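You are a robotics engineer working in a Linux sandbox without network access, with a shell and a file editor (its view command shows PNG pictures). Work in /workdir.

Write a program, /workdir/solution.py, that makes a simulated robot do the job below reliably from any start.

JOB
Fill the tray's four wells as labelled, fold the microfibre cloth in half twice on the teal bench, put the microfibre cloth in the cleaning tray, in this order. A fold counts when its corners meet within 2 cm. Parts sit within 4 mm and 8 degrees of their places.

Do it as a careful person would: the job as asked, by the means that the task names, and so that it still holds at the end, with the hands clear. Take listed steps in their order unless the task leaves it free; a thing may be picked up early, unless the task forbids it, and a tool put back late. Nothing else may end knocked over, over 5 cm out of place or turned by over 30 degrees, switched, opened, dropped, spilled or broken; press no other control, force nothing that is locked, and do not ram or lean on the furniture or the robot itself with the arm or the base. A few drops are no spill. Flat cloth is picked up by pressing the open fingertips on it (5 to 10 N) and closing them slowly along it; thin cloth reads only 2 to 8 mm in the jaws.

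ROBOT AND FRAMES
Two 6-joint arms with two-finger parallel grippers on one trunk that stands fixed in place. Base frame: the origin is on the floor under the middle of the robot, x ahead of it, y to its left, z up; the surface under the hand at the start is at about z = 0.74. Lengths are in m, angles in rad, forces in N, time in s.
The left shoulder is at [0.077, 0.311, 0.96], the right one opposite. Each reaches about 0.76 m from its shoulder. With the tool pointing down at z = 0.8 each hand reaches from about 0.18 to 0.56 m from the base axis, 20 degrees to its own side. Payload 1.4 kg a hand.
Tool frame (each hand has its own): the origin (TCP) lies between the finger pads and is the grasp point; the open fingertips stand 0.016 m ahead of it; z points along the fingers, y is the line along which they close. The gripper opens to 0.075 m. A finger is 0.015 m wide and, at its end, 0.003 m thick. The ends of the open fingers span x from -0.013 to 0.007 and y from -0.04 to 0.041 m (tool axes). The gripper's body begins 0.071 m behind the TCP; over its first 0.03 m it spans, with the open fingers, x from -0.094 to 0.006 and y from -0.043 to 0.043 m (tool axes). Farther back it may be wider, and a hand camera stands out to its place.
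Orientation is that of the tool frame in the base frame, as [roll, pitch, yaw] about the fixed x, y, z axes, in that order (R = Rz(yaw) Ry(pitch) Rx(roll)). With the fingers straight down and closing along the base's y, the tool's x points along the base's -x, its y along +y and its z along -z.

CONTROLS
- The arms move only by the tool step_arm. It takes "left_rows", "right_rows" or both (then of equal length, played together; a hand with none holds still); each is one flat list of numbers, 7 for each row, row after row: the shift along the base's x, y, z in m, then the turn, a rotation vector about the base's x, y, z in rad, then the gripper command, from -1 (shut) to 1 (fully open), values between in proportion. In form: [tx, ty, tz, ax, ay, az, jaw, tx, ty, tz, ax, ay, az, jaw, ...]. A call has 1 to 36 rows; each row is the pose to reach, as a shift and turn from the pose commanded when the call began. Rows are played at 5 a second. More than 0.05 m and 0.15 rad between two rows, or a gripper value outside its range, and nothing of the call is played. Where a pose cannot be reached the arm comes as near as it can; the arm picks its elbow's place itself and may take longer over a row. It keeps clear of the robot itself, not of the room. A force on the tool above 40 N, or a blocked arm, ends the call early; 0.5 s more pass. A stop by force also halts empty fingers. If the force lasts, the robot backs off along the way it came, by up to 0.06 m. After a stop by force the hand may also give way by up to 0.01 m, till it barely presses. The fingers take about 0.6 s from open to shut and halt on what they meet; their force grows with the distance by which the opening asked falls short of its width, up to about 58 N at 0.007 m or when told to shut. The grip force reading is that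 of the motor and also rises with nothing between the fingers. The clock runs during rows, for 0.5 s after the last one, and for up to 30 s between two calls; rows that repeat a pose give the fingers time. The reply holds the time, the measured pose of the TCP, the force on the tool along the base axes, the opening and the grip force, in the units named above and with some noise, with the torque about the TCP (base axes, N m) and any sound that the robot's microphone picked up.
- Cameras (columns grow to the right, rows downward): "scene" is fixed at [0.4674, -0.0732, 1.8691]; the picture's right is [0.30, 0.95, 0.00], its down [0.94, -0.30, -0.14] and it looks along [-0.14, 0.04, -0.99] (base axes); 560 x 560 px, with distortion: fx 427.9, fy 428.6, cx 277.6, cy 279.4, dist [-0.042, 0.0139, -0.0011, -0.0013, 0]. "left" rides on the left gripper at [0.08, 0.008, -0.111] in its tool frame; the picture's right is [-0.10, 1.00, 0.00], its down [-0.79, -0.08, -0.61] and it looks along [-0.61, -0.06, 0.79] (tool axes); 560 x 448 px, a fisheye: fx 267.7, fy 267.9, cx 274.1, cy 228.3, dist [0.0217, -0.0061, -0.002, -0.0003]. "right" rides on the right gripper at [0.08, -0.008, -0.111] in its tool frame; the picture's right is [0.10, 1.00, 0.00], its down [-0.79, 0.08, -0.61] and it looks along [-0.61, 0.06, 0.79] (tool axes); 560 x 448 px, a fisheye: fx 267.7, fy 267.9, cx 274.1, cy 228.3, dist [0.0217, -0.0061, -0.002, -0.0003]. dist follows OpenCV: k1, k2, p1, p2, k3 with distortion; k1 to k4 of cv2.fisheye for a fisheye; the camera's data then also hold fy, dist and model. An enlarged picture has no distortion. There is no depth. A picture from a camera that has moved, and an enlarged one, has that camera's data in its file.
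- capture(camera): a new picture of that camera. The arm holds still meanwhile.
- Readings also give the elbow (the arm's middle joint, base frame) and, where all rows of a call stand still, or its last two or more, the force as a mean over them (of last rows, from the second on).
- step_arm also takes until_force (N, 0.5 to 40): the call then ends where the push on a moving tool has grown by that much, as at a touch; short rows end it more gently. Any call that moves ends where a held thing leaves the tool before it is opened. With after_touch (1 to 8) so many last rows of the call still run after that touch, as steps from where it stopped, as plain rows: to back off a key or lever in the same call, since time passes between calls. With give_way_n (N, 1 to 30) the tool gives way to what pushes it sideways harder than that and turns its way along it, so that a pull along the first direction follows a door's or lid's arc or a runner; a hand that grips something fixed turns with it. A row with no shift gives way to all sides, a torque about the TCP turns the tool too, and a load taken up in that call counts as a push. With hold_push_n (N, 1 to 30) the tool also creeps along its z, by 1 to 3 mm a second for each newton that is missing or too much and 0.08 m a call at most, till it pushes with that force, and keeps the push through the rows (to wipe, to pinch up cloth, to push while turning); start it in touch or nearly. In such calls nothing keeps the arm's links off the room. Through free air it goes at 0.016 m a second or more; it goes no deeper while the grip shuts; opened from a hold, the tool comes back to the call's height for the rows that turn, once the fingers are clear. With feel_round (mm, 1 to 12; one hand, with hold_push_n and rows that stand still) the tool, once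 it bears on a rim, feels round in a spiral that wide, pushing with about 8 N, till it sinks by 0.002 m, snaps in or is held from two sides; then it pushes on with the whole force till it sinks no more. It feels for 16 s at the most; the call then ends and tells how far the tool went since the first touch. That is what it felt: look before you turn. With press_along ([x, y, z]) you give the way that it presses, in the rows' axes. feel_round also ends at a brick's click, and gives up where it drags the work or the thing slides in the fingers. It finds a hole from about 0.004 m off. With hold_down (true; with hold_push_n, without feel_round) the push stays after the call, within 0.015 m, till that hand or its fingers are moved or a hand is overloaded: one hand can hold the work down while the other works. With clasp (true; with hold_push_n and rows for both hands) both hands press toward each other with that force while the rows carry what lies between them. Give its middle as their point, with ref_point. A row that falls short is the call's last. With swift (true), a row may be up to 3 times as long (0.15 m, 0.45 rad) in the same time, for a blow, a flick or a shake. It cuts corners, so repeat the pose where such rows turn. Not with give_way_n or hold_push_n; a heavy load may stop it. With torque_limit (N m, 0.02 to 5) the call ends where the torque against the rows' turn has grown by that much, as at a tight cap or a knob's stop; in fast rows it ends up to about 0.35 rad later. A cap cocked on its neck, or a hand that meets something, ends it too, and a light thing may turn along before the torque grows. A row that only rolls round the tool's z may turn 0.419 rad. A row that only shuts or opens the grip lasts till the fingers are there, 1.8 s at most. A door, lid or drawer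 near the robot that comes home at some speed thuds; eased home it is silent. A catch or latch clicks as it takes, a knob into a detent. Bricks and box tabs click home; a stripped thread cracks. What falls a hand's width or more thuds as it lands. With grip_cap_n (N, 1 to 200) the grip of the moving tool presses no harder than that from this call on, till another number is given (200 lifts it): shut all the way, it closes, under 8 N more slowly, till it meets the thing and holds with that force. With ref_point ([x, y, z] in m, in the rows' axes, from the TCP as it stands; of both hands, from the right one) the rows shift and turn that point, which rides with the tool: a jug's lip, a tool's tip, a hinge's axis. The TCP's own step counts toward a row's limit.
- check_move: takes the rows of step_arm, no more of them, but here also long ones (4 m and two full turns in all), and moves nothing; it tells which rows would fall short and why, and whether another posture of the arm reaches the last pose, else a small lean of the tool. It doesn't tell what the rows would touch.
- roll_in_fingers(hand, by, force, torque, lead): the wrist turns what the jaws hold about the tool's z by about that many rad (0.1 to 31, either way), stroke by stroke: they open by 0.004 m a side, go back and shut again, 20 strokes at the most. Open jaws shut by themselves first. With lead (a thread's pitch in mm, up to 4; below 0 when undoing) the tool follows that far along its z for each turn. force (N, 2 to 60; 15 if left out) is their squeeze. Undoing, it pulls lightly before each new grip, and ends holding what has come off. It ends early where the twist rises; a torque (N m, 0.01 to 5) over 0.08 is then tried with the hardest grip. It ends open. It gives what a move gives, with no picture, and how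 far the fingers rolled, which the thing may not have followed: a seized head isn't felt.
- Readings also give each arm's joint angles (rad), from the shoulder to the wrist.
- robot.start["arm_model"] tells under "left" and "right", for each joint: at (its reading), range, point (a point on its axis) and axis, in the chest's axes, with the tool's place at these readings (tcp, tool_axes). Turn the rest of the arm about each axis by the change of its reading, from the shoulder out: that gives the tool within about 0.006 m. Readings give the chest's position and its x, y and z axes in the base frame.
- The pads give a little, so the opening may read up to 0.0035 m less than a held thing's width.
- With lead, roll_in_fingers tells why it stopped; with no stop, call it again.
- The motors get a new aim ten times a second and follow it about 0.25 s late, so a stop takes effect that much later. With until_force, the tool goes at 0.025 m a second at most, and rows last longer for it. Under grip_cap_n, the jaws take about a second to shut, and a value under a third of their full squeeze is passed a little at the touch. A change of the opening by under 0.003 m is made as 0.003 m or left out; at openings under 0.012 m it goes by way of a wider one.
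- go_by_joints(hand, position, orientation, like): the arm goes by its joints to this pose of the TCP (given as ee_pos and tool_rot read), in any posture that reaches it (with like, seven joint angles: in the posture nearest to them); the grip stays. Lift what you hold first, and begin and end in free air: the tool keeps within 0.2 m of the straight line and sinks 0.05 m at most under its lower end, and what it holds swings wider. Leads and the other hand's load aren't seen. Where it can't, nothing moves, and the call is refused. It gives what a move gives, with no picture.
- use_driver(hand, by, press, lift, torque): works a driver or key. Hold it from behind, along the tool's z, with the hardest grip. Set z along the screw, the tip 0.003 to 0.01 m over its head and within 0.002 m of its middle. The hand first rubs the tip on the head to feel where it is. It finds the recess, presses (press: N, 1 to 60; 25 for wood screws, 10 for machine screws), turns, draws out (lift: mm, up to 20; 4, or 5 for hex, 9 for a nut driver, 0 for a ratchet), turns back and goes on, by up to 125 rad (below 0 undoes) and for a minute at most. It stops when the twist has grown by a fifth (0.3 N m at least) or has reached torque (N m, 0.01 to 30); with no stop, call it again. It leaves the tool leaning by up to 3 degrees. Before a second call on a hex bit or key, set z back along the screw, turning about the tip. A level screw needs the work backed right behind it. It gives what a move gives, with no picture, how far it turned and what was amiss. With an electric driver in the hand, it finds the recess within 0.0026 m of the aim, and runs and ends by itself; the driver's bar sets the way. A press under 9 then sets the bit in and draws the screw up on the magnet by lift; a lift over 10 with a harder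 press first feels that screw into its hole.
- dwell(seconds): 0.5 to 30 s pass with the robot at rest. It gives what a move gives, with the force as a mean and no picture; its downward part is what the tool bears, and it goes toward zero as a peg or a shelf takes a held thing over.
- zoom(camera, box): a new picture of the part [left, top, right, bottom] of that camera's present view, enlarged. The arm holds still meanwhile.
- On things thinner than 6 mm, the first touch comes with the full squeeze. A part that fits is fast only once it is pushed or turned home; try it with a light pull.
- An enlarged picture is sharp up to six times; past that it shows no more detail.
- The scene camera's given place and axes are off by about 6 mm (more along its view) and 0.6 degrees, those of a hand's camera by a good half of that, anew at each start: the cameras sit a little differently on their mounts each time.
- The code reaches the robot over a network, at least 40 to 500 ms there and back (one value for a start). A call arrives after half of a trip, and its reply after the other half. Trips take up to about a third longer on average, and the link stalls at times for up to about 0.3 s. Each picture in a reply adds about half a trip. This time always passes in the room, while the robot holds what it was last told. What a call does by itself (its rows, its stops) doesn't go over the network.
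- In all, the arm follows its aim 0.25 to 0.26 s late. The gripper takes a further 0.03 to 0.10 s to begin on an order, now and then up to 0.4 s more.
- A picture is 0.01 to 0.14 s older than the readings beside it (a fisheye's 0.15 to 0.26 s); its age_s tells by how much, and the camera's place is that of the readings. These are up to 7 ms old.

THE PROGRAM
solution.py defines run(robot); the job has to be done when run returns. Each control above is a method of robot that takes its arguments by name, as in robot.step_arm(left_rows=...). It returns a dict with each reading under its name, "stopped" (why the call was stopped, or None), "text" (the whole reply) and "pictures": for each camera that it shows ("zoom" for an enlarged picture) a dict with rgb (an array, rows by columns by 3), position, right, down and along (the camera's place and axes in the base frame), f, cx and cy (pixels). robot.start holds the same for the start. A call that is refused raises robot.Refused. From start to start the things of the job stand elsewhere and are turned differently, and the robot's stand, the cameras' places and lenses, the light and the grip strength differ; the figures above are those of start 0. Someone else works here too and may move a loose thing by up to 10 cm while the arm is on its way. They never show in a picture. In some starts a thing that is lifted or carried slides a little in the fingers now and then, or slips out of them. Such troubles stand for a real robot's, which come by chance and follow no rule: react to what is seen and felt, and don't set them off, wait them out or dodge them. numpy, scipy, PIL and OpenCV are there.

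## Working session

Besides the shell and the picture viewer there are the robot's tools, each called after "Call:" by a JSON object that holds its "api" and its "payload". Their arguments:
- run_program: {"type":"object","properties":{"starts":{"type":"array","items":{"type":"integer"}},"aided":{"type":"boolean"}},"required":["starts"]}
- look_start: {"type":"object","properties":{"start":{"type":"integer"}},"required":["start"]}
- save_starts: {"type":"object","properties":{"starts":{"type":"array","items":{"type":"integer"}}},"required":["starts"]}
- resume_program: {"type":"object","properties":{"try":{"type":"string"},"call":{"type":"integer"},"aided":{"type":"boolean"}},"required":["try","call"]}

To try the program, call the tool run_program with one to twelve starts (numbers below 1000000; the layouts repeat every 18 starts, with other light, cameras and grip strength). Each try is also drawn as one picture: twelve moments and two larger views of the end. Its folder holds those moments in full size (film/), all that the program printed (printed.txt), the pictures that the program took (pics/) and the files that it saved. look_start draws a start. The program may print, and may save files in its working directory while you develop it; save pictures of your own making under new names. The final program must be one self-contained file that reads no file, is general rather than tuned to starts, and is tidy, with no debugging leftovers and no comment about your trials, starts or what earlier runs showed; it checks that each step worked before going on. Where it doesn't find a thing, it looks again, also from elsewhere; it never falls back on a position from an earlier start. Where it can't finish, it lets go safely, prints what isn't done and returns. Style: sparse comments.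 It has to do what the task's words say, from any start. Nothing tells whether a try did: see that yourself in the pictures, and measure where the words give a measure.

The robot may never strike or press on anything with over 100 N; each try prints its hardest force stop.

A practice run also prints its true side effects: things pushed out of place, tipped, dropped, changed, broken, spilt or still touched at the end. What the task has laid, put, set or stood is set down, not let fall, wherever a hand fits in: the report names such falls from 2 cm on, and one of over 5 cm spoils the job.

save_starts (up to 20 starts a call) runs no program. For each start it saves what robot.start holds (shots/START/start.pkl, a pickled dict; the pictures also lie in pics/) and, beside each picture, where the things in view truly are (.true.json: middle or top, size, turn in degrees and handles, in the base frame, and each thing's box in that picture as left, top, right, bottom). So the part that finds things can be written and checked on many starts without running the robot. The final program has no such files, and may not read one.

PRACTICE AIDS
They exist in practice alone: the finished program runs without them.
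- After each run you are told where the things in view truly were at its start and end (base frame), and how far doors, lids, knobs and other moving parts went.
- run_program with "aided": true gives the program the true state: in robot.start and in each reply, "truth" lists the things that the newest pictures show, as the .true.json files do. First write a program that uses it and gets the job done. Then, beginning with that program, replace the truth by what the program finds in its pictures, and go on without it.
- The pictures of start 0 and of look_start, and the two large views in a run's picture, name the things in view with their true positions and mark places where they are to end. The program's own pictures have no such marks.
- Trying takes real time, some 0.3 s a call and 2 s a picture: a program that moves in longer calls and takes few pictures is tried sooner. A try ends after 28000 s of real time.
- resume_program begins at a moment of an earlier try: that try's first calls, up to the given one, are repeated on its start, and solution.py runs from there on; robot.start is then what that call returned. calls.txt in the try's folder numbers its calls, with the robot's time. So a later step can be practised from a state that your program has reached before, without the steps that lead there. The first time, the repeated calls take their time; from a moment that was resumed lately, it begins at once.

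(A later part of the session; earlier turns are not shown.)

```bash
cd /workdir; cat > solution.py <<'EOF'
import numpy as np, pickle, time, os
from scipy.spatial.transform import Rotation as Rot

def run(robot):
    print(os.getcwd(), os.listdir('.'))
    print([a for a in dir(robot) if not a.startswith('__')])
    print(robot.start.get('truth'))
    log=[]
    def L(name,r):
        log.append((name,r)); print('==',name,list(r['pictures'].keys())); print(r['text'])
        return r
    t=time.time()
    L('zoom tray',robot.zoom(camera='scene',box=[130,360,230,460]))
    L('zoom items',robot.zoom(camera='scene',box=[340,260,440,360]))
    print(time.time()-t)
    rows=[]
    for i in range(1,11):
        rows+= [0.022*i,-0.028*i,-0.012*i,0,0,0,1]
    lrows=[]
    for i in range(1,11):
        lrows+= [0.01*i,-0.02*i,-0.006*i,0,0,0,1]
    print(robot.check_move(right_rows=rows))
    L('move',robot.step_arm(right_rows=rows,left_rows=lrows))
    print(time.time()-t)
    L('dwell',robot.dwell(seconds=1))
    L('cap',robot.capture(camera='right'))
    L('cap',robot.capture(camera='left'))
    L('zoom',robot.zoom(camera='right',box=[130,50,430,350]))
    L('zoom',robot.zoom(camera='left',box=[130,50,430,350]))
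    print(time.time()-t)
    pickle.dump(log,open('log.pkl','wb'))
EOF
```

```text
(no output)
```

Call:
{"api": "run_program", "payload": {"starts": [0], "aided": true}}

```text
start 0: the program ran to its end; ended at 7 s after 9 calls; force stops 0; side effects: none; picture: runs/002_start0/film.png
truly, at the start (base frame, m): air blower middle [0.46, 0.302, 0.792], turned -76.0 degrees; screen cleaner middle [0.413, 0.219, 0.794], turned 173.0 degrees; dust brush middle [0.685, 0.184, 0.781], turned -142.0 degrees; swab tube middle [0.502, 0.137, 0.779], turned -75.0 degrees; microfibre cloth middle [0.491, -0.045, 0.742], its own corners [[0.299, 0.068, 0.741], [0.374, -0.235, 0.741], [0.683, -0.155, 0.741], [0.607, 0.14, 0.741]], 99% lying open; teal bench top [0.598, -0.375, 0.74], turned -90.0 degrees; tray top [0.413, -0.365, 0.744], turned -90.0 degrees; cleaning tray middle [0.45, -0.365, 0.754], turned -90.0 degrees
truly, at the end (base frame, m): air blower middle [0.46, 0.302, 0.792], turned -76.0 degrees; screen cleaner middle [0.413, 0.219, 0.794], turned 173.0 degrees; dust brush middle [0.685, 0.184, 0.781], turned -142.0 degrees; swab tube middle [0.502, 0.137, 0.779], turned -75.0 degrees; microfibre cloth middle [0.491, -0.045, 0.742], its own corners [[0.299, 0.068, 0.741], [0.374, -0.235, 0.741], [0.683, -0.155, 0.741], [0.607, 0.14, 0.741]], 99% lying open; teal bench top [0.598, -0.375, 0.74], turned -90.0 degrees; tray top [0.413, -0.365, 0.744], turned -90.0 degrees; cleaning tray middle [0.45, -0.365, 0.754], turned -90.0 degrees; green pad middle [0.523, -0.6, 0.744], turned 0.0 degrees; white phone middle [0.383, -0.64, 0.745], turned -90.0 degrees; thumb nut middle [0.428, -0.765, 0.747], turned 0.0 degrees; thumb nut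 middle [0.37, -0.765, 0.747], turned 0.0 degrees
'microfibre cloth', 'centre': [0.491, -0.045, 0.742], 'corners': [[0.607, 0.14, 0.741], [0.299, 0.068, 0.741], [0.374, -0.235, 0.741], [0.683, -0.155, 0.741]], 'top_z': 0.753, 'own_corners': [[0.299, 0.068, 0.741], [0.374, -0.235, 0.741], [0.683, -0.155, 0.741], [0.607, 0.14, 0.741]], 'lies_open': 0.99}, {'name': 'teal bench', 'top': [0.598, -0.375, 0.74], 'size': [1.5, 0.68], 'yaw': -90.0}, {'name': 'tray', 'top': [0.413, -0.365, 0.744], 'size': [0.199, 0.199], 'yaw': -90.0}, {'name': 'cleaning tray', 'centre': [0.45, -0.365, 0.754], 'size': [0.205, 0.278, 0.028], 'yaw': -90.0, 'tilt': 0, 'foot_top_z': [0.74, 0.768]}], 'pictures': {}}
== move []
t: 3.5
left_ee_pos: [0.3561, 0.2642, 0.9528]
left_tool_rot: [-3.139, -0.031, 3.136]
left_ft_force: [-3.9, 1.0, -1.2]
left_wrist_torque: [0.01, 0.05, -0.07]
left_opening: 0.0751
left_grasp_force: 0.0
left_joint angles: [0.103, 0.3, 0.0, 1.593, 1.279, 1.566, 0.098]
left_elbow: [0.157, 0.29, 1.212]
right_ee_pos: [0.485, -0.3656, 0.8826]
right_tool_rot: [-3.132, 0.042, 3.136]
right_ft_force: [-5.6, 0.6, -2.2]
right_wrist_torque: [0.0, -0.07, -0.05]
right_opening: 0.0751
right_grasp_force: 0.0
right_joint angles: [-0.138, 0.813, 0.0, 1.065, 1.22, 1.576, -0.133]
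right_elbow: [0.2699, -0.329, 1.1411]
left joints allow a turn about the tool's z of: [2.269, -1.92]
right joints allow a turn about the tool's z of: [2.269, -1.92]
chest position: [-0.0001, 0.0001, 0.9601]
chest axes: [[1.0, 0.0, 0.0], [0.0, 1.0, 0.0001], [0.0, -0.0001, 1.0]]
2.715453863143921
== dwell []
t: 5.2
left_ee_pos: [0.3564, 0.2636, 0.953]
left_tool_rot: [-3.14, -0.03, -3.135]
left_ft_force: [-3.4, 0.4, -0.7]
left_mean force: [-3.75, 0.75, -1.46]
left_wrist_torque: [-0.01, 0.08, -0.07]
left_opening: 0.0751
left_grasp_force: 0.1
left_joint angles: [0.103, 0.3, 0.0, 1.592, 1.279, 1.566, 0.11]
left_elbow: [0.157, 0.29, 1.212]
right_ee_pos: [0.4826, -0.3663, 0.885]
right_tool_rot: [-3.134, 0.032, -3.136]
right_ft_force: [-6.3, 1.3, -0.9]
right_mean force: [-6.37, 1.19, -1.03]
right_wrist_torque: [-0.03, -0.05, -0.02]
right_opening: 0.0751
right_grasp_force: 0.0
right_joint angles: [-0.14, 0.813, 0.0, 1.056, 1.241, 1.574, -0.145]
right_elbow: [0.2699, -0.329, 1.1411]
chest position: [-0.0001, 0.0002, 0.9601]
chest axes: [[1.0, 0.0, 0.0], [0.0, 1.0, 0.0], [0.0, 0.0, 1.0]]
== cap ['right']
taken
== cap ['left']
taken
== zoom ['zoom']
1.40 times; it has an f, cx and cy of its own
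== zoom ['zoom']
1.40 times; it has an f, cx and cy of its own
6.631313323974609
```

```bash
cd /workdir; ls -R runs; head -c 6000 runs/002_start0/printed.txt; cat runs/002_start0/calls.txt
```

```text
runs:
002_start0

runs/002_start0:
calls.txt
film
film.png
log.pkl
pics
printed.txt
solution.py

runs/002_start0/film:
00_0s.png
01_0s.png
02_0s.png
03_5s.png
04_5s.png
05_5s.png
06_5s.png
07_5s.png
08_5s.png
09_7s.png
10_7s.png
11_7s.png

runs/002_start0/pics:
000_left.json
000_left.png
000_right.json
000_right.png
000_scene.json
000_scene.png
001_zoom.json
001_zoom.png
002_zoom.json
002_zoom.png
007_right.json
007_right.png
008_left.json
008_left.png
009_zoom.json
009_zoom.png
010_zoom.json
010_zoom.png
/workdir/runs/002_start0 ['.link', 'solution.py', 'printed.txt', 'pics']
['Refused', '_answer', '_n', 'start']
[{'name': 'air blower', 'centre': [0.46, 0.302, 0.792], 'size': [0.044, 0.044, 0.104], 'yaw': -76.0, 'tilt': 0, 'foot_top_z': [0.74, 0.844]}, {'name': 'screen cleaner', 'centre': [0.413, 0.219, 0.794], 'size': [0.035, 0.035, 0.108], 'yaw': 173.0, 'tilt': 0, 'foot_top_z': [0.74, 0.848]}, {'name': 'dust brush', 'centre': [0.685, 0.184, 0.781], 'size': [0.029, 0.029, 0.083], 'yaw': -142.0, 'tilt': 0, 'foot_top_z': [0.74, 0.823]}, {'name': 'swab tube', 'centre': [0.502, 0.137, 0.779], 'size': [0.019, 0.019, 0.078], 'yaw': -75.0, 'tilt': 0, 'foot_top_z': [0.74, 0.818]}, {'name': 'microfibre cloth', 'centre': [0.491, -0.045, 0.742], 'corners': [[0.607, 0.14, 0.741], [0.299, 0.068, 0.741], [0.374, -0.235, 0.741], [0.683, -0.155, 0.741]], 'top_z': 0.753, 'own_corners': [[0.299, 0.068, 0.741], [0.374, -0.235, 0.741], [0.683, -0.155, 0.741], [0.607, 0.14, 0.741]], 'lies_open': 0.99}, {'name': 'teal bench', 'top': [0.598, -0.375, 0.74], 'size': [1.5, 0.68], 'yaw': -90.0},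 {'name': 'tray', 'top': [0.413, -0.365, 0.744], 'size': [0.199, 0.199], 'yaw': -90.0}, {'name': 'cleaning tray', 'centre': [0.45, -0.365, 0.754], 'size': [0.205, 0.278, 0.028], 'yaw': -90.0, 'tilt': 0, 'foot_top_z': [0.74, 0.768]}]
== zoom tray ['zoom']
5.50 times; it has an f, cx and cy of its own
== zoom items ['zoom']
5.52 times; it has an f, cx and cy of its own
1.2481689453125
{'stopped': None, 'text': 'every row is in reach', 'every row is in reach': '', 'truth': [{'name': 'air blower', 'centre': [0.46, 0.302, 0.792], 'size': [0.044, 0.044, 0.104], 'yaw': -76.0, 'tilt': 0, 'foot_top_z': [0.74, 0.844]}, {'name': 'screen cleaner', 'centre': [0.413, 0.219, 0.794], 'size': [0.035, 0.035, 0.108], 'yaw': 173.0, 'tilt': 0, 'foot_top_z': [0.74, 0.848]}, {'name': 'dust brush', 'centre': [0.685, 0.184, 0.781], 'size': [0.029, 0.029, 0.083], 'yaw': -142.0, 'tilt': 0, 'foot_top_z': [0.74, 0.823]}, {'name': 'swab tube', 'centre': [0.502, 0.137, 0.779], 'size': [0.019, 0.019, 0.078], 'yaw': -75.0, 'tilt': 0, 'foot_top_z': [0.74, 0.818]}, {'name': 'microfibre cloth', 'centre': [0.491, -0.045, 0.742], 'corners': [[0.607, 0.14, 0.741], [0.299, 0.068, 0.741], [0.374, -0.235, 0.741], [0.683, -0.155, 0.741]], 'top_z': 0.753, 'own_corners': [[0.299, 0.068, 0.741], [0.374, -0.235, 0.741], [0.683, -0.155, 0.741], [0.607, 0.14, 0.741]], 'lies_open': 0.99}, {'name': 'teal bench', 'top': [0.598, -0.375, 0.74], 'size': [1.5, 0.68], 'yaw': -90.0}, {'name': 'tray', 'top': [0.413, -0.365, 0.744], 'size': [0.199, 0.199], 'yaw': -90.0}, {'name': 'cleaning tray', 'centre': [0.45, -0.365, 0.754], 'size': [0.205, 0.278, 0.028], 'yaw': -90.0, 'tilt': 0, 'foot_top_z': [0.74, 0.768]}], 'pictures': {}}
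== move []
t: 3.5
left_ee_pos: [0.3561, 0.2642, 0.9528]
left_tool_rot: [-3.139, -0.031, 3.136]
left_ft_force: [-3.9, 1.0, -1.2]
left_wrist_torque: [0.01, 0.05, -0.07]
left_opening: 0.0751
left_grasp_force: 0.0
left_joint angles: [0.103, 0.3, 0.0, 1.593, 1.279, 1.566, 0.098]
left_elbow: [0.157, 0.29, 1.212]
right_ee_pos: [0.485, -0.3656, 0.8826]
right_tool_rot: [-3.132, 0.042, 3.136]
right_ft_force: [-5.6, 0.6, -2.2]
right_wrist_torque: [0.0, -0.07, -0.05]
right_opening: 0.0751
right_grasp_force: 0.0
right_joint angles: [-0.138, 0.813, 0.0, 1.065, 1.22, 1.576, -0.133]
right_elbow: [0.2699, -0.329, 1.1411]
left joints allow a turn about the tool's z of: [2.269, -1.92]
right joints allow a turn about the tool's z of: [2.269, -1.92]
chest position: [-0.0001, 0.0001, 0.9601]
chest axes: [[1.0, 0.0, 0.0], [0.0, 1.0, 0.0001], [0.0, -0.0001, 1.0]]
2.715453863143921
== dwell []
t: 5.2
left_ee_pos: [0.3564, 0.2636, 0.953]
left_tool_rot: [-3.14, -0.03, -3.135]
left_ft_force: [-3.4, 0.4, -0.7]
left_mean force: [-3.75, 0.75, -1.46]
left_wrist_torque: [-0.01, 0.08, -0.07]
left_opening: 0.0751
left_grasp_force: 0.1
left_joint angles: [0.103, 0.3, 0.0, 1.592, 1.279, 1.566, 0.11]
left_elbow: [0.157, 0.29, 1.212]
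right_ee_pos: [0.4826, -0.3663, 0.885]
right_tool_rot: [-3.134, 0.032, -3.136]
right_ft_force: [-6.3, 1.3, -0.9]
right_mean force: [-6.37, 1.19, -1.03]
right_wrist_torque: [-0.03, -0.05, -0.02]
right_opening: 0.0751
right_grasp_force: 0.0
right_joint angles: [-0.14, 0.813, 0.0, 1.056, 1.241, 1.574, -0.145]
right_elbow: [0.2699, -0.329, 1.1411]
chest position: [-0.0001, 0.0002, 0.9601]
chest axes: [[1.0, 0.0, 0.0], [0.0, 1.0, 0.0], [0.0, 0.0, 1.0]]
== cap ['right']
taken
== cap ['left']
taken
== zoom ['zoom']
1.40 times; it has an f, cx and cy of its own
== zoom ['zoom']
1.40 times; it has an f, cx and cy of its own
6.631313323974609
1 0.1 s zoom
2 0.5 s zoom
3 0.8 s check_move
4 3.5 s step_arm
5 5.2 s dwell
6 5.4 s capture
7 5.8 s capture
8 6.1 s zoom
9 6.4 s zoom
```

View /workdir/runs/002_start0/film.png

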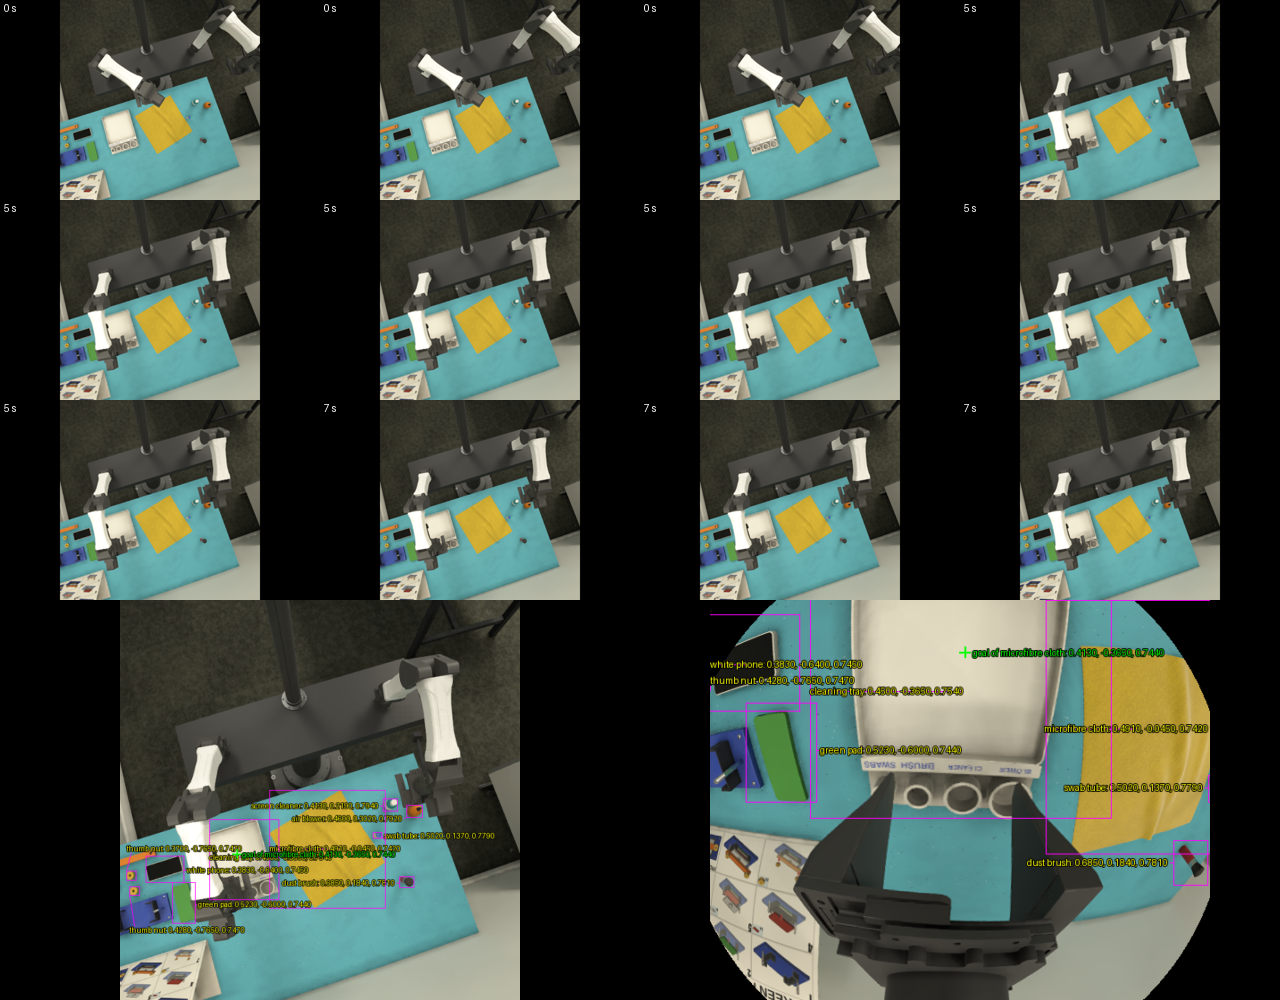

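```bash
cd /workdir; cat > mont.py <<'EOF'
import sys
from PIL import Image, ImageDraw
def mont(files,out,cols=2,scale=1.0):
    ims=[Image.open(f).convert('RGB') for f in files]
    ims=[i.resize((int(i.width*scale),int(i.height*scale)),Image.LANCZOS) for i in ims]
    w=max(i.width for i in ims);h=max(i.height for i in ims)
    M=Image.new('RGB',(w*cols,h*((len(ims)+cols-1)//cols)))
    d=ImageDraw.Draw(M)
    for k,i in enumerate(ims):
        M.paste(i,(w*(k%cols),h*(k//cols))); d.text((w*(k%cols)+3,h*(k//cols)+3),files[k].split('/')[-1],fill=(255,0,0))
    M.save(out)
if __name__=='__main__':
    mont(sys.argv[4:],sys.argv[1],int(sys.argv[2]),float(sys.argv[3]))
EOF
python3 mont.py tmp/a.png 2 1.3 runs/002_start0/pics/00[129]_zoom.png runs/002_start0/pics/010_zoom.png; cat runs/002_start0/pics/00[19]_zoom.json
```

```text
{"position": [0.4674, -0.0732, 1.8691], "right": [0.3011, 0.9536, 0.0], "down": [0.9435, -0.2979, -0.145], "along": [-0.1382, 0.0436, -0.9894], "f": 2351.4, "cx": 820.6, "cy": -443.2, "age_s": 0.103}{"position": [0.399, -0.3732, 0.9923], "right": [-0.1024, 0.9947, -0.0099], "down": [0.7665, 0.0853, 0.6364], "along": [0.634, 0.0576, -0.7712], "f": 374.1, "cx": 265.6, "cy": 344.6, "age_s": 0.179}
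```

View /workdir/tmp/a.png

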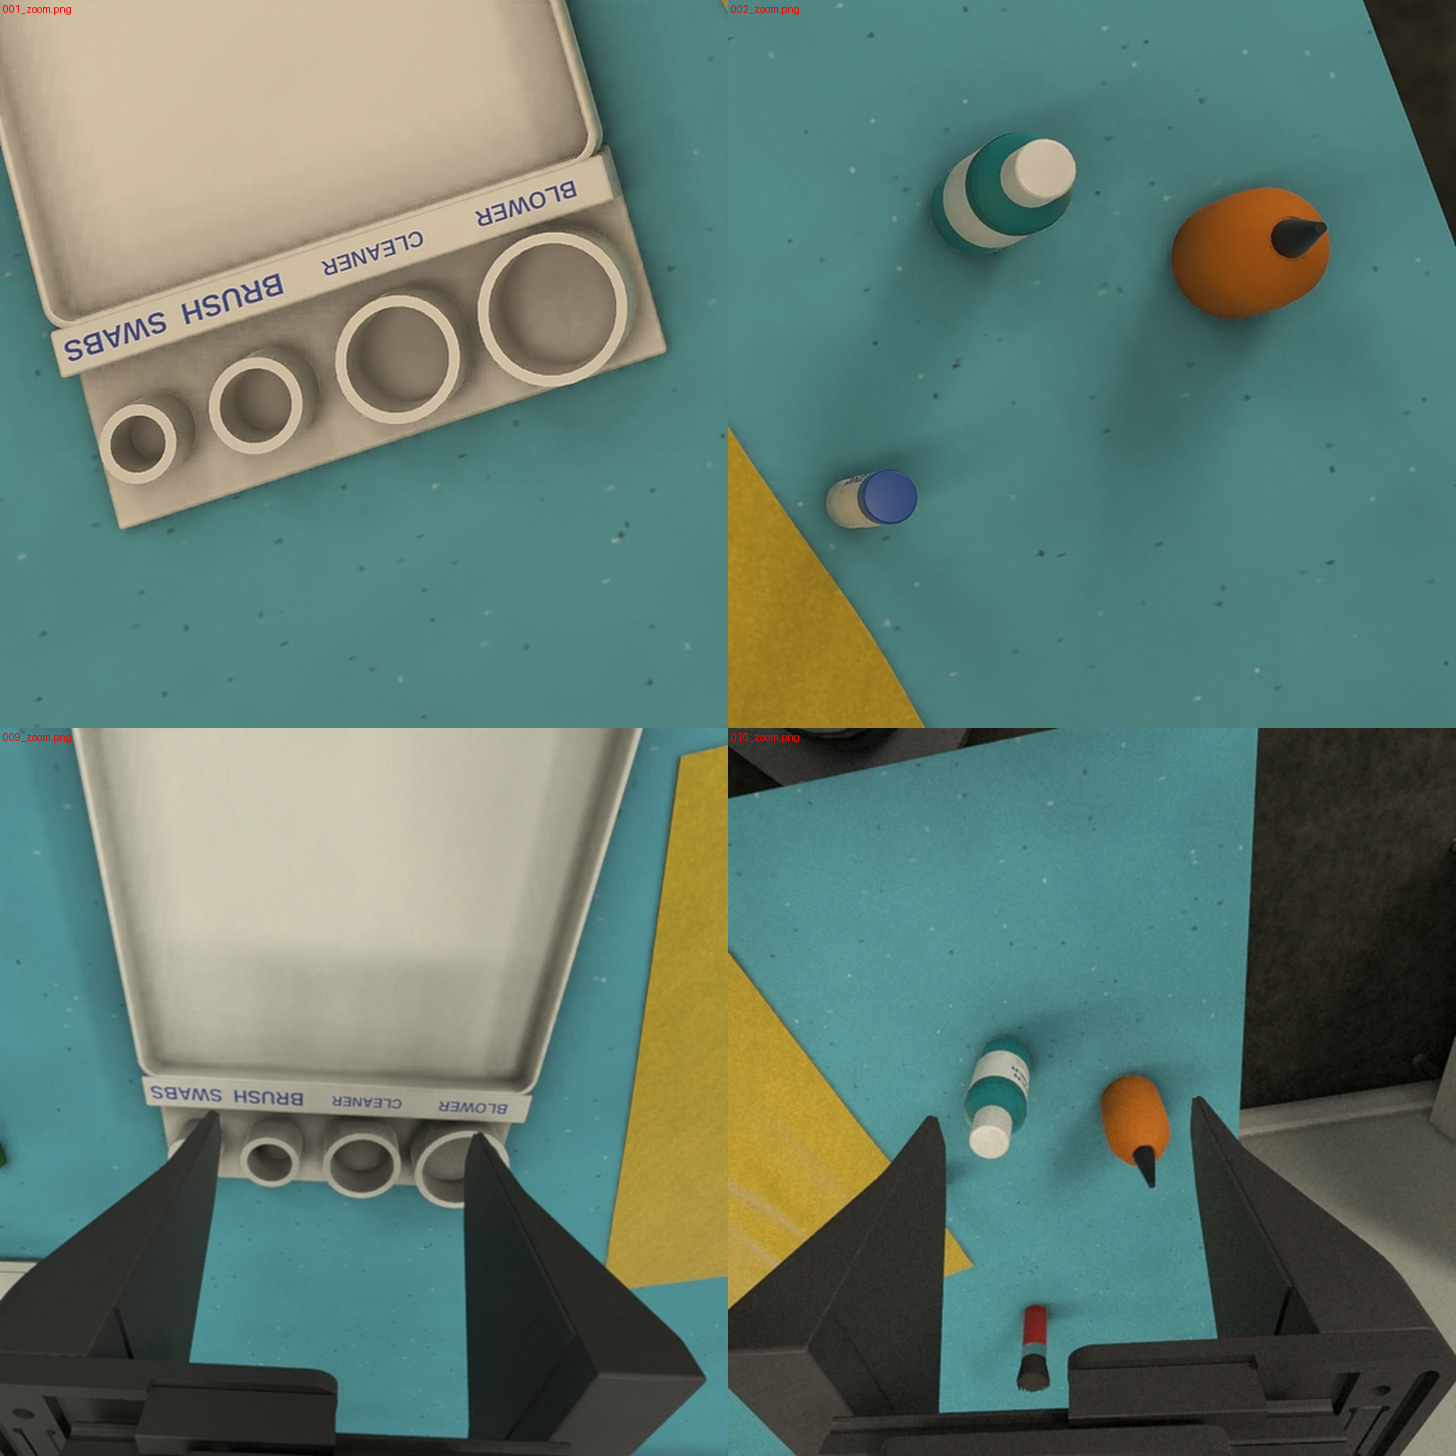

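```bash
cd /workdir; cat > dev.py <<'EOF'
import numpy as np, pickle, cv2
from scipy.spatial.transform import Rotation as Rot
J6=[0,1,3,4,5,6]
def rv(v): return Rot.from_rotvec(np.asarray(v,float)).as_matrix()
def lg(R): return Rot.from_matrix(R).as_rotvec()
def rpy(a): return Rot.from_euler('xyz',a).as_matrix()
DOWN=np.diag([-1.,1,-1])
def tool(yaw=0,tilt=0):
    return rv([0,0,yaw])@rv([0,-tilt,0])@DOWN
class Kin:
    def __init__(s,m,chest=(0,0,0.96)):
        s.q0=np.array(m['at'])[J6]; s.lim=np.array(m['range'])[J6]
        s.pt=np.array(m['point'])[J6]+chest; s.ax=np.array(m['axis'])[J6]
        s.ax/=np.linalg.norm(s.ax,axis=1)[:,None]
        s.p0=np.array(m['tcp'])+chest
        u,_,v=np.linalg.svd(np.array(m['tool_axes']).T); s.R0=u@v
    def fk(s,q,full=False):
        R=np.eye(3);t=np.zeros(3);P=[];A=[]
        for i in range(6):
            P.append(R@s.pt[i]+t);A.append(R@s.ax[i])
            r=cv2.Rodrigues(s.ax[i]*(q[i]-s.q0[i]))[0]
            t=t+R@(s.pt[i]-r@s.pt[i]);R=R@r
        p=R@s.p0+t
        if not full: return p,R@s.R0
        P=np.array(P);A=np.array(A)
        return p,R@s.R0,np.vstack([np.cross(A,p-P).T,A.T]),P
    def ik(s,p,R,q=None,n=40):
        q=np.array(s.q0 if q is None else q,float)
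        for k in range(n):
            a,B,J,_=s.fk(q,True)
            e=np.r_[p-a,0.2*cv2.Rodrigues(R@B.T)[0].ravel()]
            if np.abs(e).max()<2e-5: break
            J[3:]*=0.2
            d=np.linalg.solve(J.T@J+1e-5*np.eye(6),J.T@e)
            d*=min(1,0.3/np.abs(d).max())
            q=np.clip(q+d,s.lim[:,0],s.lim[:,1])
        return q,np.linalg.norm(e)
EOF
cat > tmp/k.py <<'EOF'
import sys; sys.path.insert(0,'/workdir')
from dev import *
s=pickle.load(open('shots/0/start.pkl','rb'))
K={h:Kin(s['arm_model'][h]) for h in('left','right')}
log=pickle.load(open('runs/002_start0/log.pkl','rb'))
for n,r in log:
    if 'left_ee_pos' in r:
        for h in K:
            p,R=K[h].fk(np.array(r[h+'_joint angles'])[J6]); print(p-r[h+'_ee_pos'],lg(R@rpy(r[h+'_tool_rot']).T))
np.set_printoptions(precision=3,suppress=True)
for z in(0.756,0.80,0.9):
  for tilt in (0,15,30,40,50):
    best=0
    for r in np.arange(0.2,0.8,0.005):
        q,e=K['right'].ik(np.array([0.06+r,-0.3,z]),tool(0,np.radians(tilt)))
        if e<1e-3 and q[2]>0.5-0.25: best=r;qb=q
        if e<1e-3 and r<0.205: q0=q
    print(z,tilt,round(best,3),qb)
EOF
python3 tmp/k.py
```

```text
[ 1.00241979e-04  6.66480759e-05 -9.08107432e-05] [ 0.00082795 -0.0004665   0.00061088]
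[ 2.92806528e-04 -2.76635237e-04  6.42720686e-05] [-0.00130535 -0.0004337   0.00068373]
[ 5.86248993e-05  1.11560502e-04 -8.94401536e-05] [ 9.03401159e-05 -4.36339587e-04  4.50811870e-04]
[-0.000125   -0.00024081  0.00033701] [-0.00010269  0.00127717 -0.0005002 ]
0.756 0 0.49 [0.    1.44  0.364 1.338 1.571 0.   ]
0.756 15 0.55 [0.    1.366 0.502 1.012 1.571 0.   ]
0.756 30 0.615 [0.    1.422 0.441 0.755 1.571 0.   ]
0.756 40 0.655 [0.    1.47  0.413 0.56  1.571 0.   ]
0.756 50 0.69 [0.    1.521 0.406 0.342 1.571 0.   ]
0.8 0 0.485 [0.    1.355 0.362 1.424 1.571 0.   ]
0.8 15 0.545 [0.    1.284 0.492 1.104 1.571 0.   ]
0.8 30 0.61 [0.    1.32  0.472 0.825 1.571 0.   ]
0.8 40 0.655 [0.    1.455 0.27  0.717 1.571 0.   ]
0.8 50 0.69 [0.    1.448 0.379 0.442 1.571 0.   ]
0.9 0 0.45 [0.    1.023 0.617 1.501 1.571 0.   ]
0.9 15 0.52 [0.    1.118 0.42  1.342 1.571 0.   ]
0.9 30 0.585 [0.    1.107 0.496 1.015 1.571 0.   ]
0.9 40 0.63 [0.    1.15  0.483 0.81  1.571 0.   ]
0.9 50 0.675 [0.    1.264 0.354 0.651 1.571 0.   ]
```

```bash
cd /workdir; cat >> dev.py <<'EOF'

np.set_printoptions(precision=4,suppress=True,linewidth=200)
H=('left','right')
class Bot:
    def __init__(s,robot,model=None,cmd=None):
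        s.r=robot; s.last=robot.start; s.log=[]
        m=model or robot.start.get('arm_model') or pickle.load(open('/workdir/shots/0/start.pkl','rb'))['arm_model']
        s.K={h:Kin(m[h]) for h in H}
        s.cmd=cmd or {h:s.meas(h) for h in H}
        s.jaw={h:s.last[h+'_opening'] for h in H}
    def meas(s,h): return np.array(s.last[h+'_ee_pos']),rpy(s.last[h+'_tool_rot'])
    def q(s,h): return np.array(s.last[h+'_joint angles'])[J6]
    def rec(s,name,r,**k):
        if 'left_ee_pos' in r: s.last=r
        s.log.append(dict(name=name,r=r,cmd={h:(s.cmd[h][0].copy(),s.cmd[h][1].copy()) for h in H},q={h:s.q(h) for h in H},pose={h:s.meas(h) for h in H},open={h:s.last[h+'_opening'] for h in H},**k))
        return r
    def show(s,tag,hs=H):
        r=s.last
        for h in hs:
            p,R=s.meas(h)
            print(f"{tag} t={r['t']} {h[0]} p={p} d={np.round((p-s.cmd[h][0])*1000,1)} F={r[h+'_ft_force']} open={r[h+'_opening']} g={r[h+'_grasp_force']}", r['stopped'] or '')
        extra=[l for l in r['text'].split('\n') if not l.startswith(('t:','left','right','chest'))]
        if extra: print('   ',extra)
    def play(s,paths,tag='',**kw):
        n=max(len(p) for p in paths.values())
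        for i in range(0,n,36):
            a={};end={}
            for h,P in paths.items():
                P=P+[P[-1]]*(n-len(P)); rows=[]
                for p,R,j in P[i:i+36]:
                    rows+=list(p-s.cmd[h][0])+list(lg(R@s.cmd[h][1].T))+[float(np.clip(j/0.0375-1,-1,1))]
                a[h+'_rows']=[float(x) for x in rows]; end[h]=P[i:i+36][-1]
            r=s.r.step_arm(**a,**kw)
            for h in paths: s.cmd[h]=(np.array(end[h][0]),end[h][1]); s.jaw[h]=end[h][2]
            s.rec('step '+tag,r,kw=kw)
            if r['stopped']: break
        s.show(tag,list(paths))
        return r
    def line(s,h,p=None,R=None,j=None,n=None,v=0.03,w=0.12,frm=None):
        p0,R0,j0=frm or (*s.cmd[h],s.jaw[h])
        p=p0 if p is None else np.array(p,float); R=R0 if R is None else R; j=j0 if j is None else j
        d=lg(R@R0.T)
        n=n or int(max(1,np.ceil(np.linalg.norm(p-p0)/v),np.ceil(np.linalg.norm(d)/w)))
        return [(p0+(p-p0)*k/n,rv(d*k/n)@R0,j0+(j-j0)*k/n) for k in range(1,n+1)]
    def go(s,tag='',hold=0,kw={},**t):
        return s.play({h:(lambda P:P+[P[-1]]*hold)(s.line(h,**a)) for h,a in t.items()},tag,**kw)
    def sync(s,h): s.cmd[h]=s.meas(h)
    def cap(s,c): return s.rec('cap '+c,s.r.capture(camera=c))
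    def zoom(s,c,box): return s.rec('zoom '+c,s.r.zoom(camera=c,box=[int(b) for b in box]))
    def zoomat(s,p,half):
        c=s.scene; d=np.array(p)-c['position']; z=d@c['along']
        u=c['cx']+c['f']*(d@c['right'])/z; v=c['cy']+c['f']*(d@c['down'])/z; k=c['f']*half/z
        u=np.clip(u,k,559-k);v=np.clip(v,k,559-k)
        return s.zoom('scene',[u-k,v-k,u+k,v+k])
    def save(s): pickle.dump(s.log,open('log.pkl','wb'))
def thing(r,name):
    for t in r.get('truth',[]):
        if t['name']==name: return t
EOF
cat > solution.py <<'EOF'
import sys; sys.path.insert(0,'/workdir')
from dev import *
def run(robot):
    b=Bot(robot); b.scene=robot.start['pictures']['scene']
    try: main(b,robot)
    finally: b.save()
def main(b,robot):
    C=np.array(thing(robot.start,'microfibre cloth')['own_corners'])
    nl,nr,fr,fl=C
    ex=(fl-nl+fr-nr);ex/=np.linalg.norm(ex); ey=np.cross([0,0,1],ex)
    yaw=np.arctan2(ex[1],ex[0]); up=np.array([0,0,1.])
    g={'left':nl+0.015*ex-0.025*ey,'right':nr+0.015*ex+0.025*ey}
    R=tool(yaw,0)
    b.go('above',**{h:dict(p=g[h]+0.15*up,R=R,j=0.035) for h in H})
    b.go('above',hold=3,**{h:dict(p=g[h]+0.04*up,R=R,j=0.035) for h in H})
    for h in H: b.cap(h)
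    for h in H:
        r=b.go('touch',kw=dict(until_force=5),**{h:dict(p=g[h]-0.01*up,v=0.005)})
        print(r['text'])
        b.rec('dwell',robot.dwell(seconds=0.5)); b.show('dw',[h])
        b.sync(h)
    for h in H: b.cap(h)
    r=b.go('pinch',hold=3,kw=dict(hold_push_n=7),**{h:dict(j=0,n=12) for h in H})
    print(r['text'])
    for h in H: b.cap(h); b.sync(h)
    b.go('lift',hold=2,**{h:dict(p=b.cmd[h][0]+0.05*up,v=0.01) for h in H})
    for h in H: b.cap(h)
    r=b.zoomat(C.mean(0),0.25); print(thing(r,'microfibre cloth'))
    t={'left':fl-0.015*ex-0.025*ey,'right':fr-0.015*ex+0.025*ey}
    P={}
    for h in H:
        P[h]=[]
        p0=b.cmd[h][0]
        for k in range(1,25):
            a=k/24
            p=p0+(t[h]+0.03*up-p0)*a+up*0.08*np.sin(np.pi*a)
            P[h].append((p,tool(yaw,np.radians(35)*min(1,a*1.2)),0))
    b.play({h:P[h][:12] for h in H},'arc1')
    for h in H: b.cap(h)
    r=b.zoomat(C.mean(0),0.25); print(thing(r,'microfibre cloth'))
    b.play({h:P[h][12:] for h in H},'arc2')
    for h in H: b.cap(h)
    r=b.zoomat(C.mean(0),0.25); print(thing(r,'microfibre cloth'))
    b.go('open',hold=2,**{h:dict(j=0.03,n=4) for h in H})
    b.go('up',**{h:dict(p=b.cmd[h][0]+0.08*up-0.05*ex) for h in H})
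    b.go('away',left=dict(p=[0.3,0.35,0.98],R=DOWN),right=dict(p=[0.3,-0.35,0.98],R=DOWN))
    r=b.zoomat(C.mean(0),0.25); print(thing(r,'microfibre cloth'))
EOF
```

```text
(no output)
```

Call:
{"api": "run_program", "payload": {"starts": [14], "aided": true}}

```text
start 14: the program ran to its end; ended at 36 s after 29 calls; force stops 0; side effects: none; picture: runs/003_start14/film.png
truly, at the start (base frame, m): air blower middle [0.584, 0.35, 0.792], turned -96.0 degrees; screen cleaner middle [0.354, 0.275, 0.794], turned -32.0 degrees; dust brush middle [0.619, 0.184, 0.781], turned 59.0 degrees; swab tube middle [0.491, 0.25, 0.779], turned -61.0 degrees; microfibre cloth middle [0.489, -0.041, 0.742], its own corners [[0.31, 0.091, 0.741], [0.353, -0.218, 0.741], [0.668, -0.17, 0.741], [0.623, 0.131, 0.741]], 99% lying open; teal bench top [0.598, -0.375, 0.74], turned -90.0 degrees; tray top [0.413, -0.365, 0.744], turned -90.0 degrees; cleaning tray middle [0.45, -0.365, 0.754], turned -90.0 degrees
truly, at the end (base frame, m): air blower middle [0.584, 0.35, 0.792], turned -96.0 degrees; screen cleaner middle [0.354, 0.275, 0.794], turned -32.0 degrees; dust brush middle [0.619, 0.184, 0.781], turned 59.0 degrees; swab tube middle [0.491, 0.25, 0.779], turned -61.0 degrees; microfibre cloth middle [0.541, -0.015, 0.745], its own corners [[0.616, 0.107, 0.766], [0.391, -0.064, 0.741], [0.661, -0.169, 0.741], [0.611, 0.144, 0.741]], 59% lying open; teal bench top [0.598, -0.375, 0.74], turned -90.0 degrees; tray top [0.413, -0.365, 0.744], turned -90.0 degrees; cleaning tray middle [0.45, -0.365, 0.754], turned -90.0 degrees; white phone middle [0.383, -0.64, 0.745], turned -90.0 degrees; green pad middle [0.523, -0.6, 0.744],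 turned 0.0 degrees
ft the tool; the commanded pose is now the measured one
lift t=18.9 l p=[0.3268 0.0693 0.7909] d=[ -5.    3.5 -16.5] F=[-0.3, 0.0, -1.7] open=0.007 g=35.5 
lift t=18.9 r p=[ 0.3619 -0.1879  0.7937] d=[ -6.1  -2.1 -13.7] F=[-0.5, -0.7, -2.2] open=0.0004 g=0.1 
{'name': 'microfibre cloth', 'centre': [0.482, -0.036, 0.743], 'corners': [[0.609, 0.144, 0.741], [0.316, 0.081, 0.765], [0.348, -0.212, 0.741], [0.663, -0.169, 0.741]], 'top_z': 0.785, 'own_corners': [[0.311, 0.071, 0.773], [0.348, -0.212, 0.741], [0.663, -0.169, 0.741], [0.609, 0.144, 0.741]], 'lies_open': 0.98}
arc1 t=23.0 l p=[0.4592 0.0836 0.8723] d=[-12.5  -1.4   3.1] F=[-5.2, 2.1, -1.0] open=0.007 g=35.3 
arc1 t=23.0 r p=[ 0.4964 -0.1615  0.8716] d=[-12.4   5.1   2.4] F=[-3.8, -0.6, 0.3] open=0.0004 g=0.0 
{'name': 'microfibre cloth', 'centre': [0.502, -0.025, 0.755], 'corners': [[0.609, 0.144, 0.741], [0.431, 0.11, 0.755], [0.346, -0.151, 0.744], [0.661, -0.169, 0.741]], 'top_z': 0.862, 'own_corners': [[0.447, 0.084, 0.849], [0.346, -0.151, 0.744], [0.661, -0.169, 0.741], [0.609, 0.144, 0.741]], 'lies_open': 0.75}
arc2 t=27.1 l p=[0.6057 0.1015 0.7762] d=[-5.9 -2.7  5.2] F=[-7.1, 3.4, 0.4] open=0.007 g=35.3 
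arc2 t=27.1 r p=[ 0.6534 -0.1386  0.7823] d=[ 3.7  8.7 11.3] F=[-7.0, -1.6, 0.5] open=0.0004 g=0.1 
{'name': 'microfibre cloth', 'centre': [0.54, -0.015, 0.745], 'corners': [[0.611, 0.144, 0.741], [0.473, 0.118, 0.741], [0.477, -0.158, 0.741], [0.661, -0.169, 0.741]], 'top_z': 0.764, 'own_corners': [[0.601, 0.102, 0.749], [0.39, -0.066, 0.741], [0.661, -0.169, 0.741], [0.611, 0.144, 0.741]], 'lies_open': 0.59}
open t=30.9 l p=[0.6063 0.1007 0.7772] d=[-5.3 -3.5  6.2] F=[1.0, -0.2, -1.3] open=0.03 g=0.1 
open t=30.9 r p=[ 0.6523 -0.138   0.7829] d=[ 2.6  9.3 11.9] F=[-0.1, 0.9, 0.4] open=0.0296 g=0.0 
up t=32.4 l p=[0.573  0.0933 0.8434] d=[10.9 -3.9 -7.6] F=[5.2, -2.7, -0.5] open=0.03 g=0.0 
up t=32.4 r p=[ 0.6013 -0.152   0.8407] d=[  1.1   2.3 -10.3] F=[6.0, 2.1, -0.8] open=0.0296 g=0.2 
away t=35.7 l p=[0.3108 0.3516 0.9729] d=[10.8  1.6 -7.1] F=[1.2, -0.1, 0.5] open=0.03 g=0.1 
away t=35.7 r p=[ 0.3111 -0.3514  0.9759] d=[11.1 -1.4 -4.1] F=[2.8, -0.6, 0.9] open=0.0296 g=0.1 
{'name': 'microfibre cloth', 'centre': [0.541, -0.015, 0.745], 'corners': [[0.611, 0.144, 0.741], [0.473, 0.118, 0.741], [0.452, -0.137, 0.741], [0.661, -0.169, 0.741]], 'top_z': 0.768, 'own_corners': [[0.616, 0.107, 0.766], [0.391, -0.064, 0.741], [0.661, -0.169, 0.741], [0.611, 0.144, 0.741]], 'lies_open': 0.59}
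```

```bash
cd /workdir; grep -v -e "^left_" -e "^right_" -e "^chest" -e "joints allow" runs/003_start14/printed.txt | head -30; ls runs/003_start14/pics/*.png | xargs -n1 basename | tr '\n' ' '; python3 mont.py tmp/a.png 4 0.75 $(ls runs/003_start14/pics/*.png | grep -v 000_)
```

```text
above t=1.5 l p=[0.3271 0.0702 0.9018] d=[-1.2  1.9 10.8] F=[-0.2, -0.7, 1.9] open=0.0352 g=0.1 
above t=1.5 r p=[ 0.361  -0.1876  0.901 ] d=[-3.4  3.6 10. ] F=[0.4, 0.5, 1.2] open=0.0352 g=0.2 
above t=3.6 l p=[0.3291 0.067  0.7893] d=[ 0.8 -1.3  8.3] F=[0.2, 0.0, 1.2] open=0.0352 g=0.0 
above t=3.6 r p=[ 0.3654 -0.1863  0.789 ] d=[1.  4.9 8. ] F=[0.5, 0.7, 1.9] open=0.0352 g=0.1 
touch t=6.9 l p=[0.3317 0.0655 0.7577] d=[ 3.4 -2.8 26.7] F=[0.0, -0.2, 2.2] open=0.0352 g=0.1 stopped in row 10 (left hand): the force on the tool changed by as much as was asked; the commanded pose now lies on the row's line, as far along as the tool got
    ["stopped in row 10 (left hand): the force on the tool changed by as much as was asked; the commanded pose now lies on the row's line, as far along as the tool got"]
t: 6.9
stopped in row 10 (left hand): the force on the tool changed by as much as was asked; the commanded pose now lies on the row's line, as far along as the tool got
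dw t=8.1 l p=[0.3317 0.0655 0.7577] d=[ 3.4 -2.8 26.7] F=[0.0, 0.2, 2.1] open=0.0352 g=0.3 
touch t=11.1 r p=[ 0.3675 -0.1848  0.7577] d=[ 3.1  6.4 26.7] F=[0.2, 0.2, 3.9] open=0.0352 g=0.1 stopped in row 11 (right hand): the force on the tool changed by as much as was asked; the commanded pose now lies on the row's line, as far along as the tool got
    ["stopped in row 11 (right hand): the force on the tool changed by as much as was asked; the commanded pose now lies on the row's line, as far along as the tool got"]
t: 11.1
stopped in row 11 (right hand): the force on the tool changed by as much as was asked; the commanded pose now lies on the row's line, as far along as the tool got
dw t=12.3 r p=[ 0.3675 -0.1848  0.7578] d=[ 3.1  6.4 26.8] F=[-0.2, 0.0, 2.2] open=0.0352 g=0.0 
pinch t=16.0 l p=[0.3318 0.0658 0.7574] d=[ 0.1  0.3 -0.3] F=[0.2, 1.2, 5.0] open=0.0166 g=2.2 stopped in row 6 (left hand): the held thing left the tool; the commanded pose is now the measured one
pinch t=16.0 r p=[ 0.368  -0.1858  0.7574] d=[ 0.5 -1.  -0.4] F=[-0.2, 0.0, 5.2] open=0.0178 g=0.1 stopped in row 6 (left hand): the held thing left the tool; the commanded pose is now the measured one
    ['stopped in row 6 (left hand): the held thing left the tool; the commanded pose is now the measured one']
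t: 16.0
stopped in row 6 (left hand): the held thing left the tool; the commanded pose is now the measured one
lift t=18.9 l p=[0.3268 0.0693 0.7909] d=[ -5.    3.5 -16.5] F=[-0.3, 0.0, -1.7] open=0.007 g=35.5 
lift t=18.9 r p=[ 0.3619 -0.1879  0.7937] d=[ -6.1  -2.1 -13.7] F=[-0.5, -0.7, -2.2] open=0.0004 g=0.1 
{'name': 'microfibre cloth', 'centre': [0.482, -0.036, 0.743], 'corners': [[0.609, 0.144, 0.741], [0.316, 0.081, 0.765], [0.348, -0.212, 0.741], [0.663, -0.169, 0.741]], 'top_z': 0.785, 'own_corners': [[0.311, 0.071, 0.773], [0.348, -0.212, 0.741], [0.663, -0.169, 0.741], [0.609, 0.144, 0.741]], 'lies_open': 0.98}
arc1 t=23.0 l p=[0.4592 0.0836 0.8723] d=[-12.5  -1.4   3.1] F=[-5.2, 2.1, -1.0] open=0.007 g=35.3 
arc1 t=23.0 r p=[ 0.4964 -0.1615  0.8716] d=[-12.4   5.1   2.4] F=[-3.8, -0.6, 0.3] open=0.0004 g=0.0 
{'name': 'microfibre cloth', 'centre': [0.502, -0.025, 0.755], 'corners': [[0.609, 0.144, 0.741], [0.431, 0.11, 0.755], [0.346, -0.151, 0.744], [0.661, -0.169, 0.741]], 'top_z': 0.862, 'own_corners': [[0.447, 0.084, 0.849], [0.346, -0.151, 0.744], [0.661, -0.169, 0.741], [0.609, 0.144, 0.741]], 'lies_open': 0.75}
arc2 t=27.1 l p=[0.6057 0.1015 0.7762] d=[-5.9 -2.7  5.2] F=[-7.1, 3.4, 0.4] open=0.007 g=35.3 
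arc2 t=27.1 r p=[ 0.6534 -0.1386  0.7823] d=[ 3.7  8.7 11.3] F=[-7.0, -1.6, 0.5] open=0.0004 g=0.1 
{'name': 'microfibre cloth', 'centre': [0.54, -0.015, 0.745], 'corners': [[0.611, 0.144, 0.741], [0.473, 0.118, 0.741], [0.477, -0.158, 0.741], [0.661, -0.169, 0.741]], 'top_z': 0.764, 'own_corners': [[0.601, 0.102, 0.749], [0.39, -0.066, 0.741], [0.661, -0.169, 0.741], [0.611, 0.144, 0.741]], 'lies_open': 0.59}
open t=30.9 l p=[0.6063 0.1007 0.7772] d=[-5.3 -3.5  6.2] F=[1.0, -0.2, -1.3] open=0.03 g=0.1 
open t=30.9 r p=[ 0.6523 -0.138   0.7829] d=[ 2.6  9.3 11.9] F=[-0.1, 0.9, 0.4] open=0.0296 g=0.0 
000_left.png 000_right.png 000_scene.png 003_left.png 004_right.png 011_left.png 012_right.png 014_left.png 015_right.png 018_left.png 019_right.png 020_zoom.png 022_left.png 023_right.png 024_zoom.png 027_left.png 028_right.png 029_zoom.png 034_zoom.png 
```

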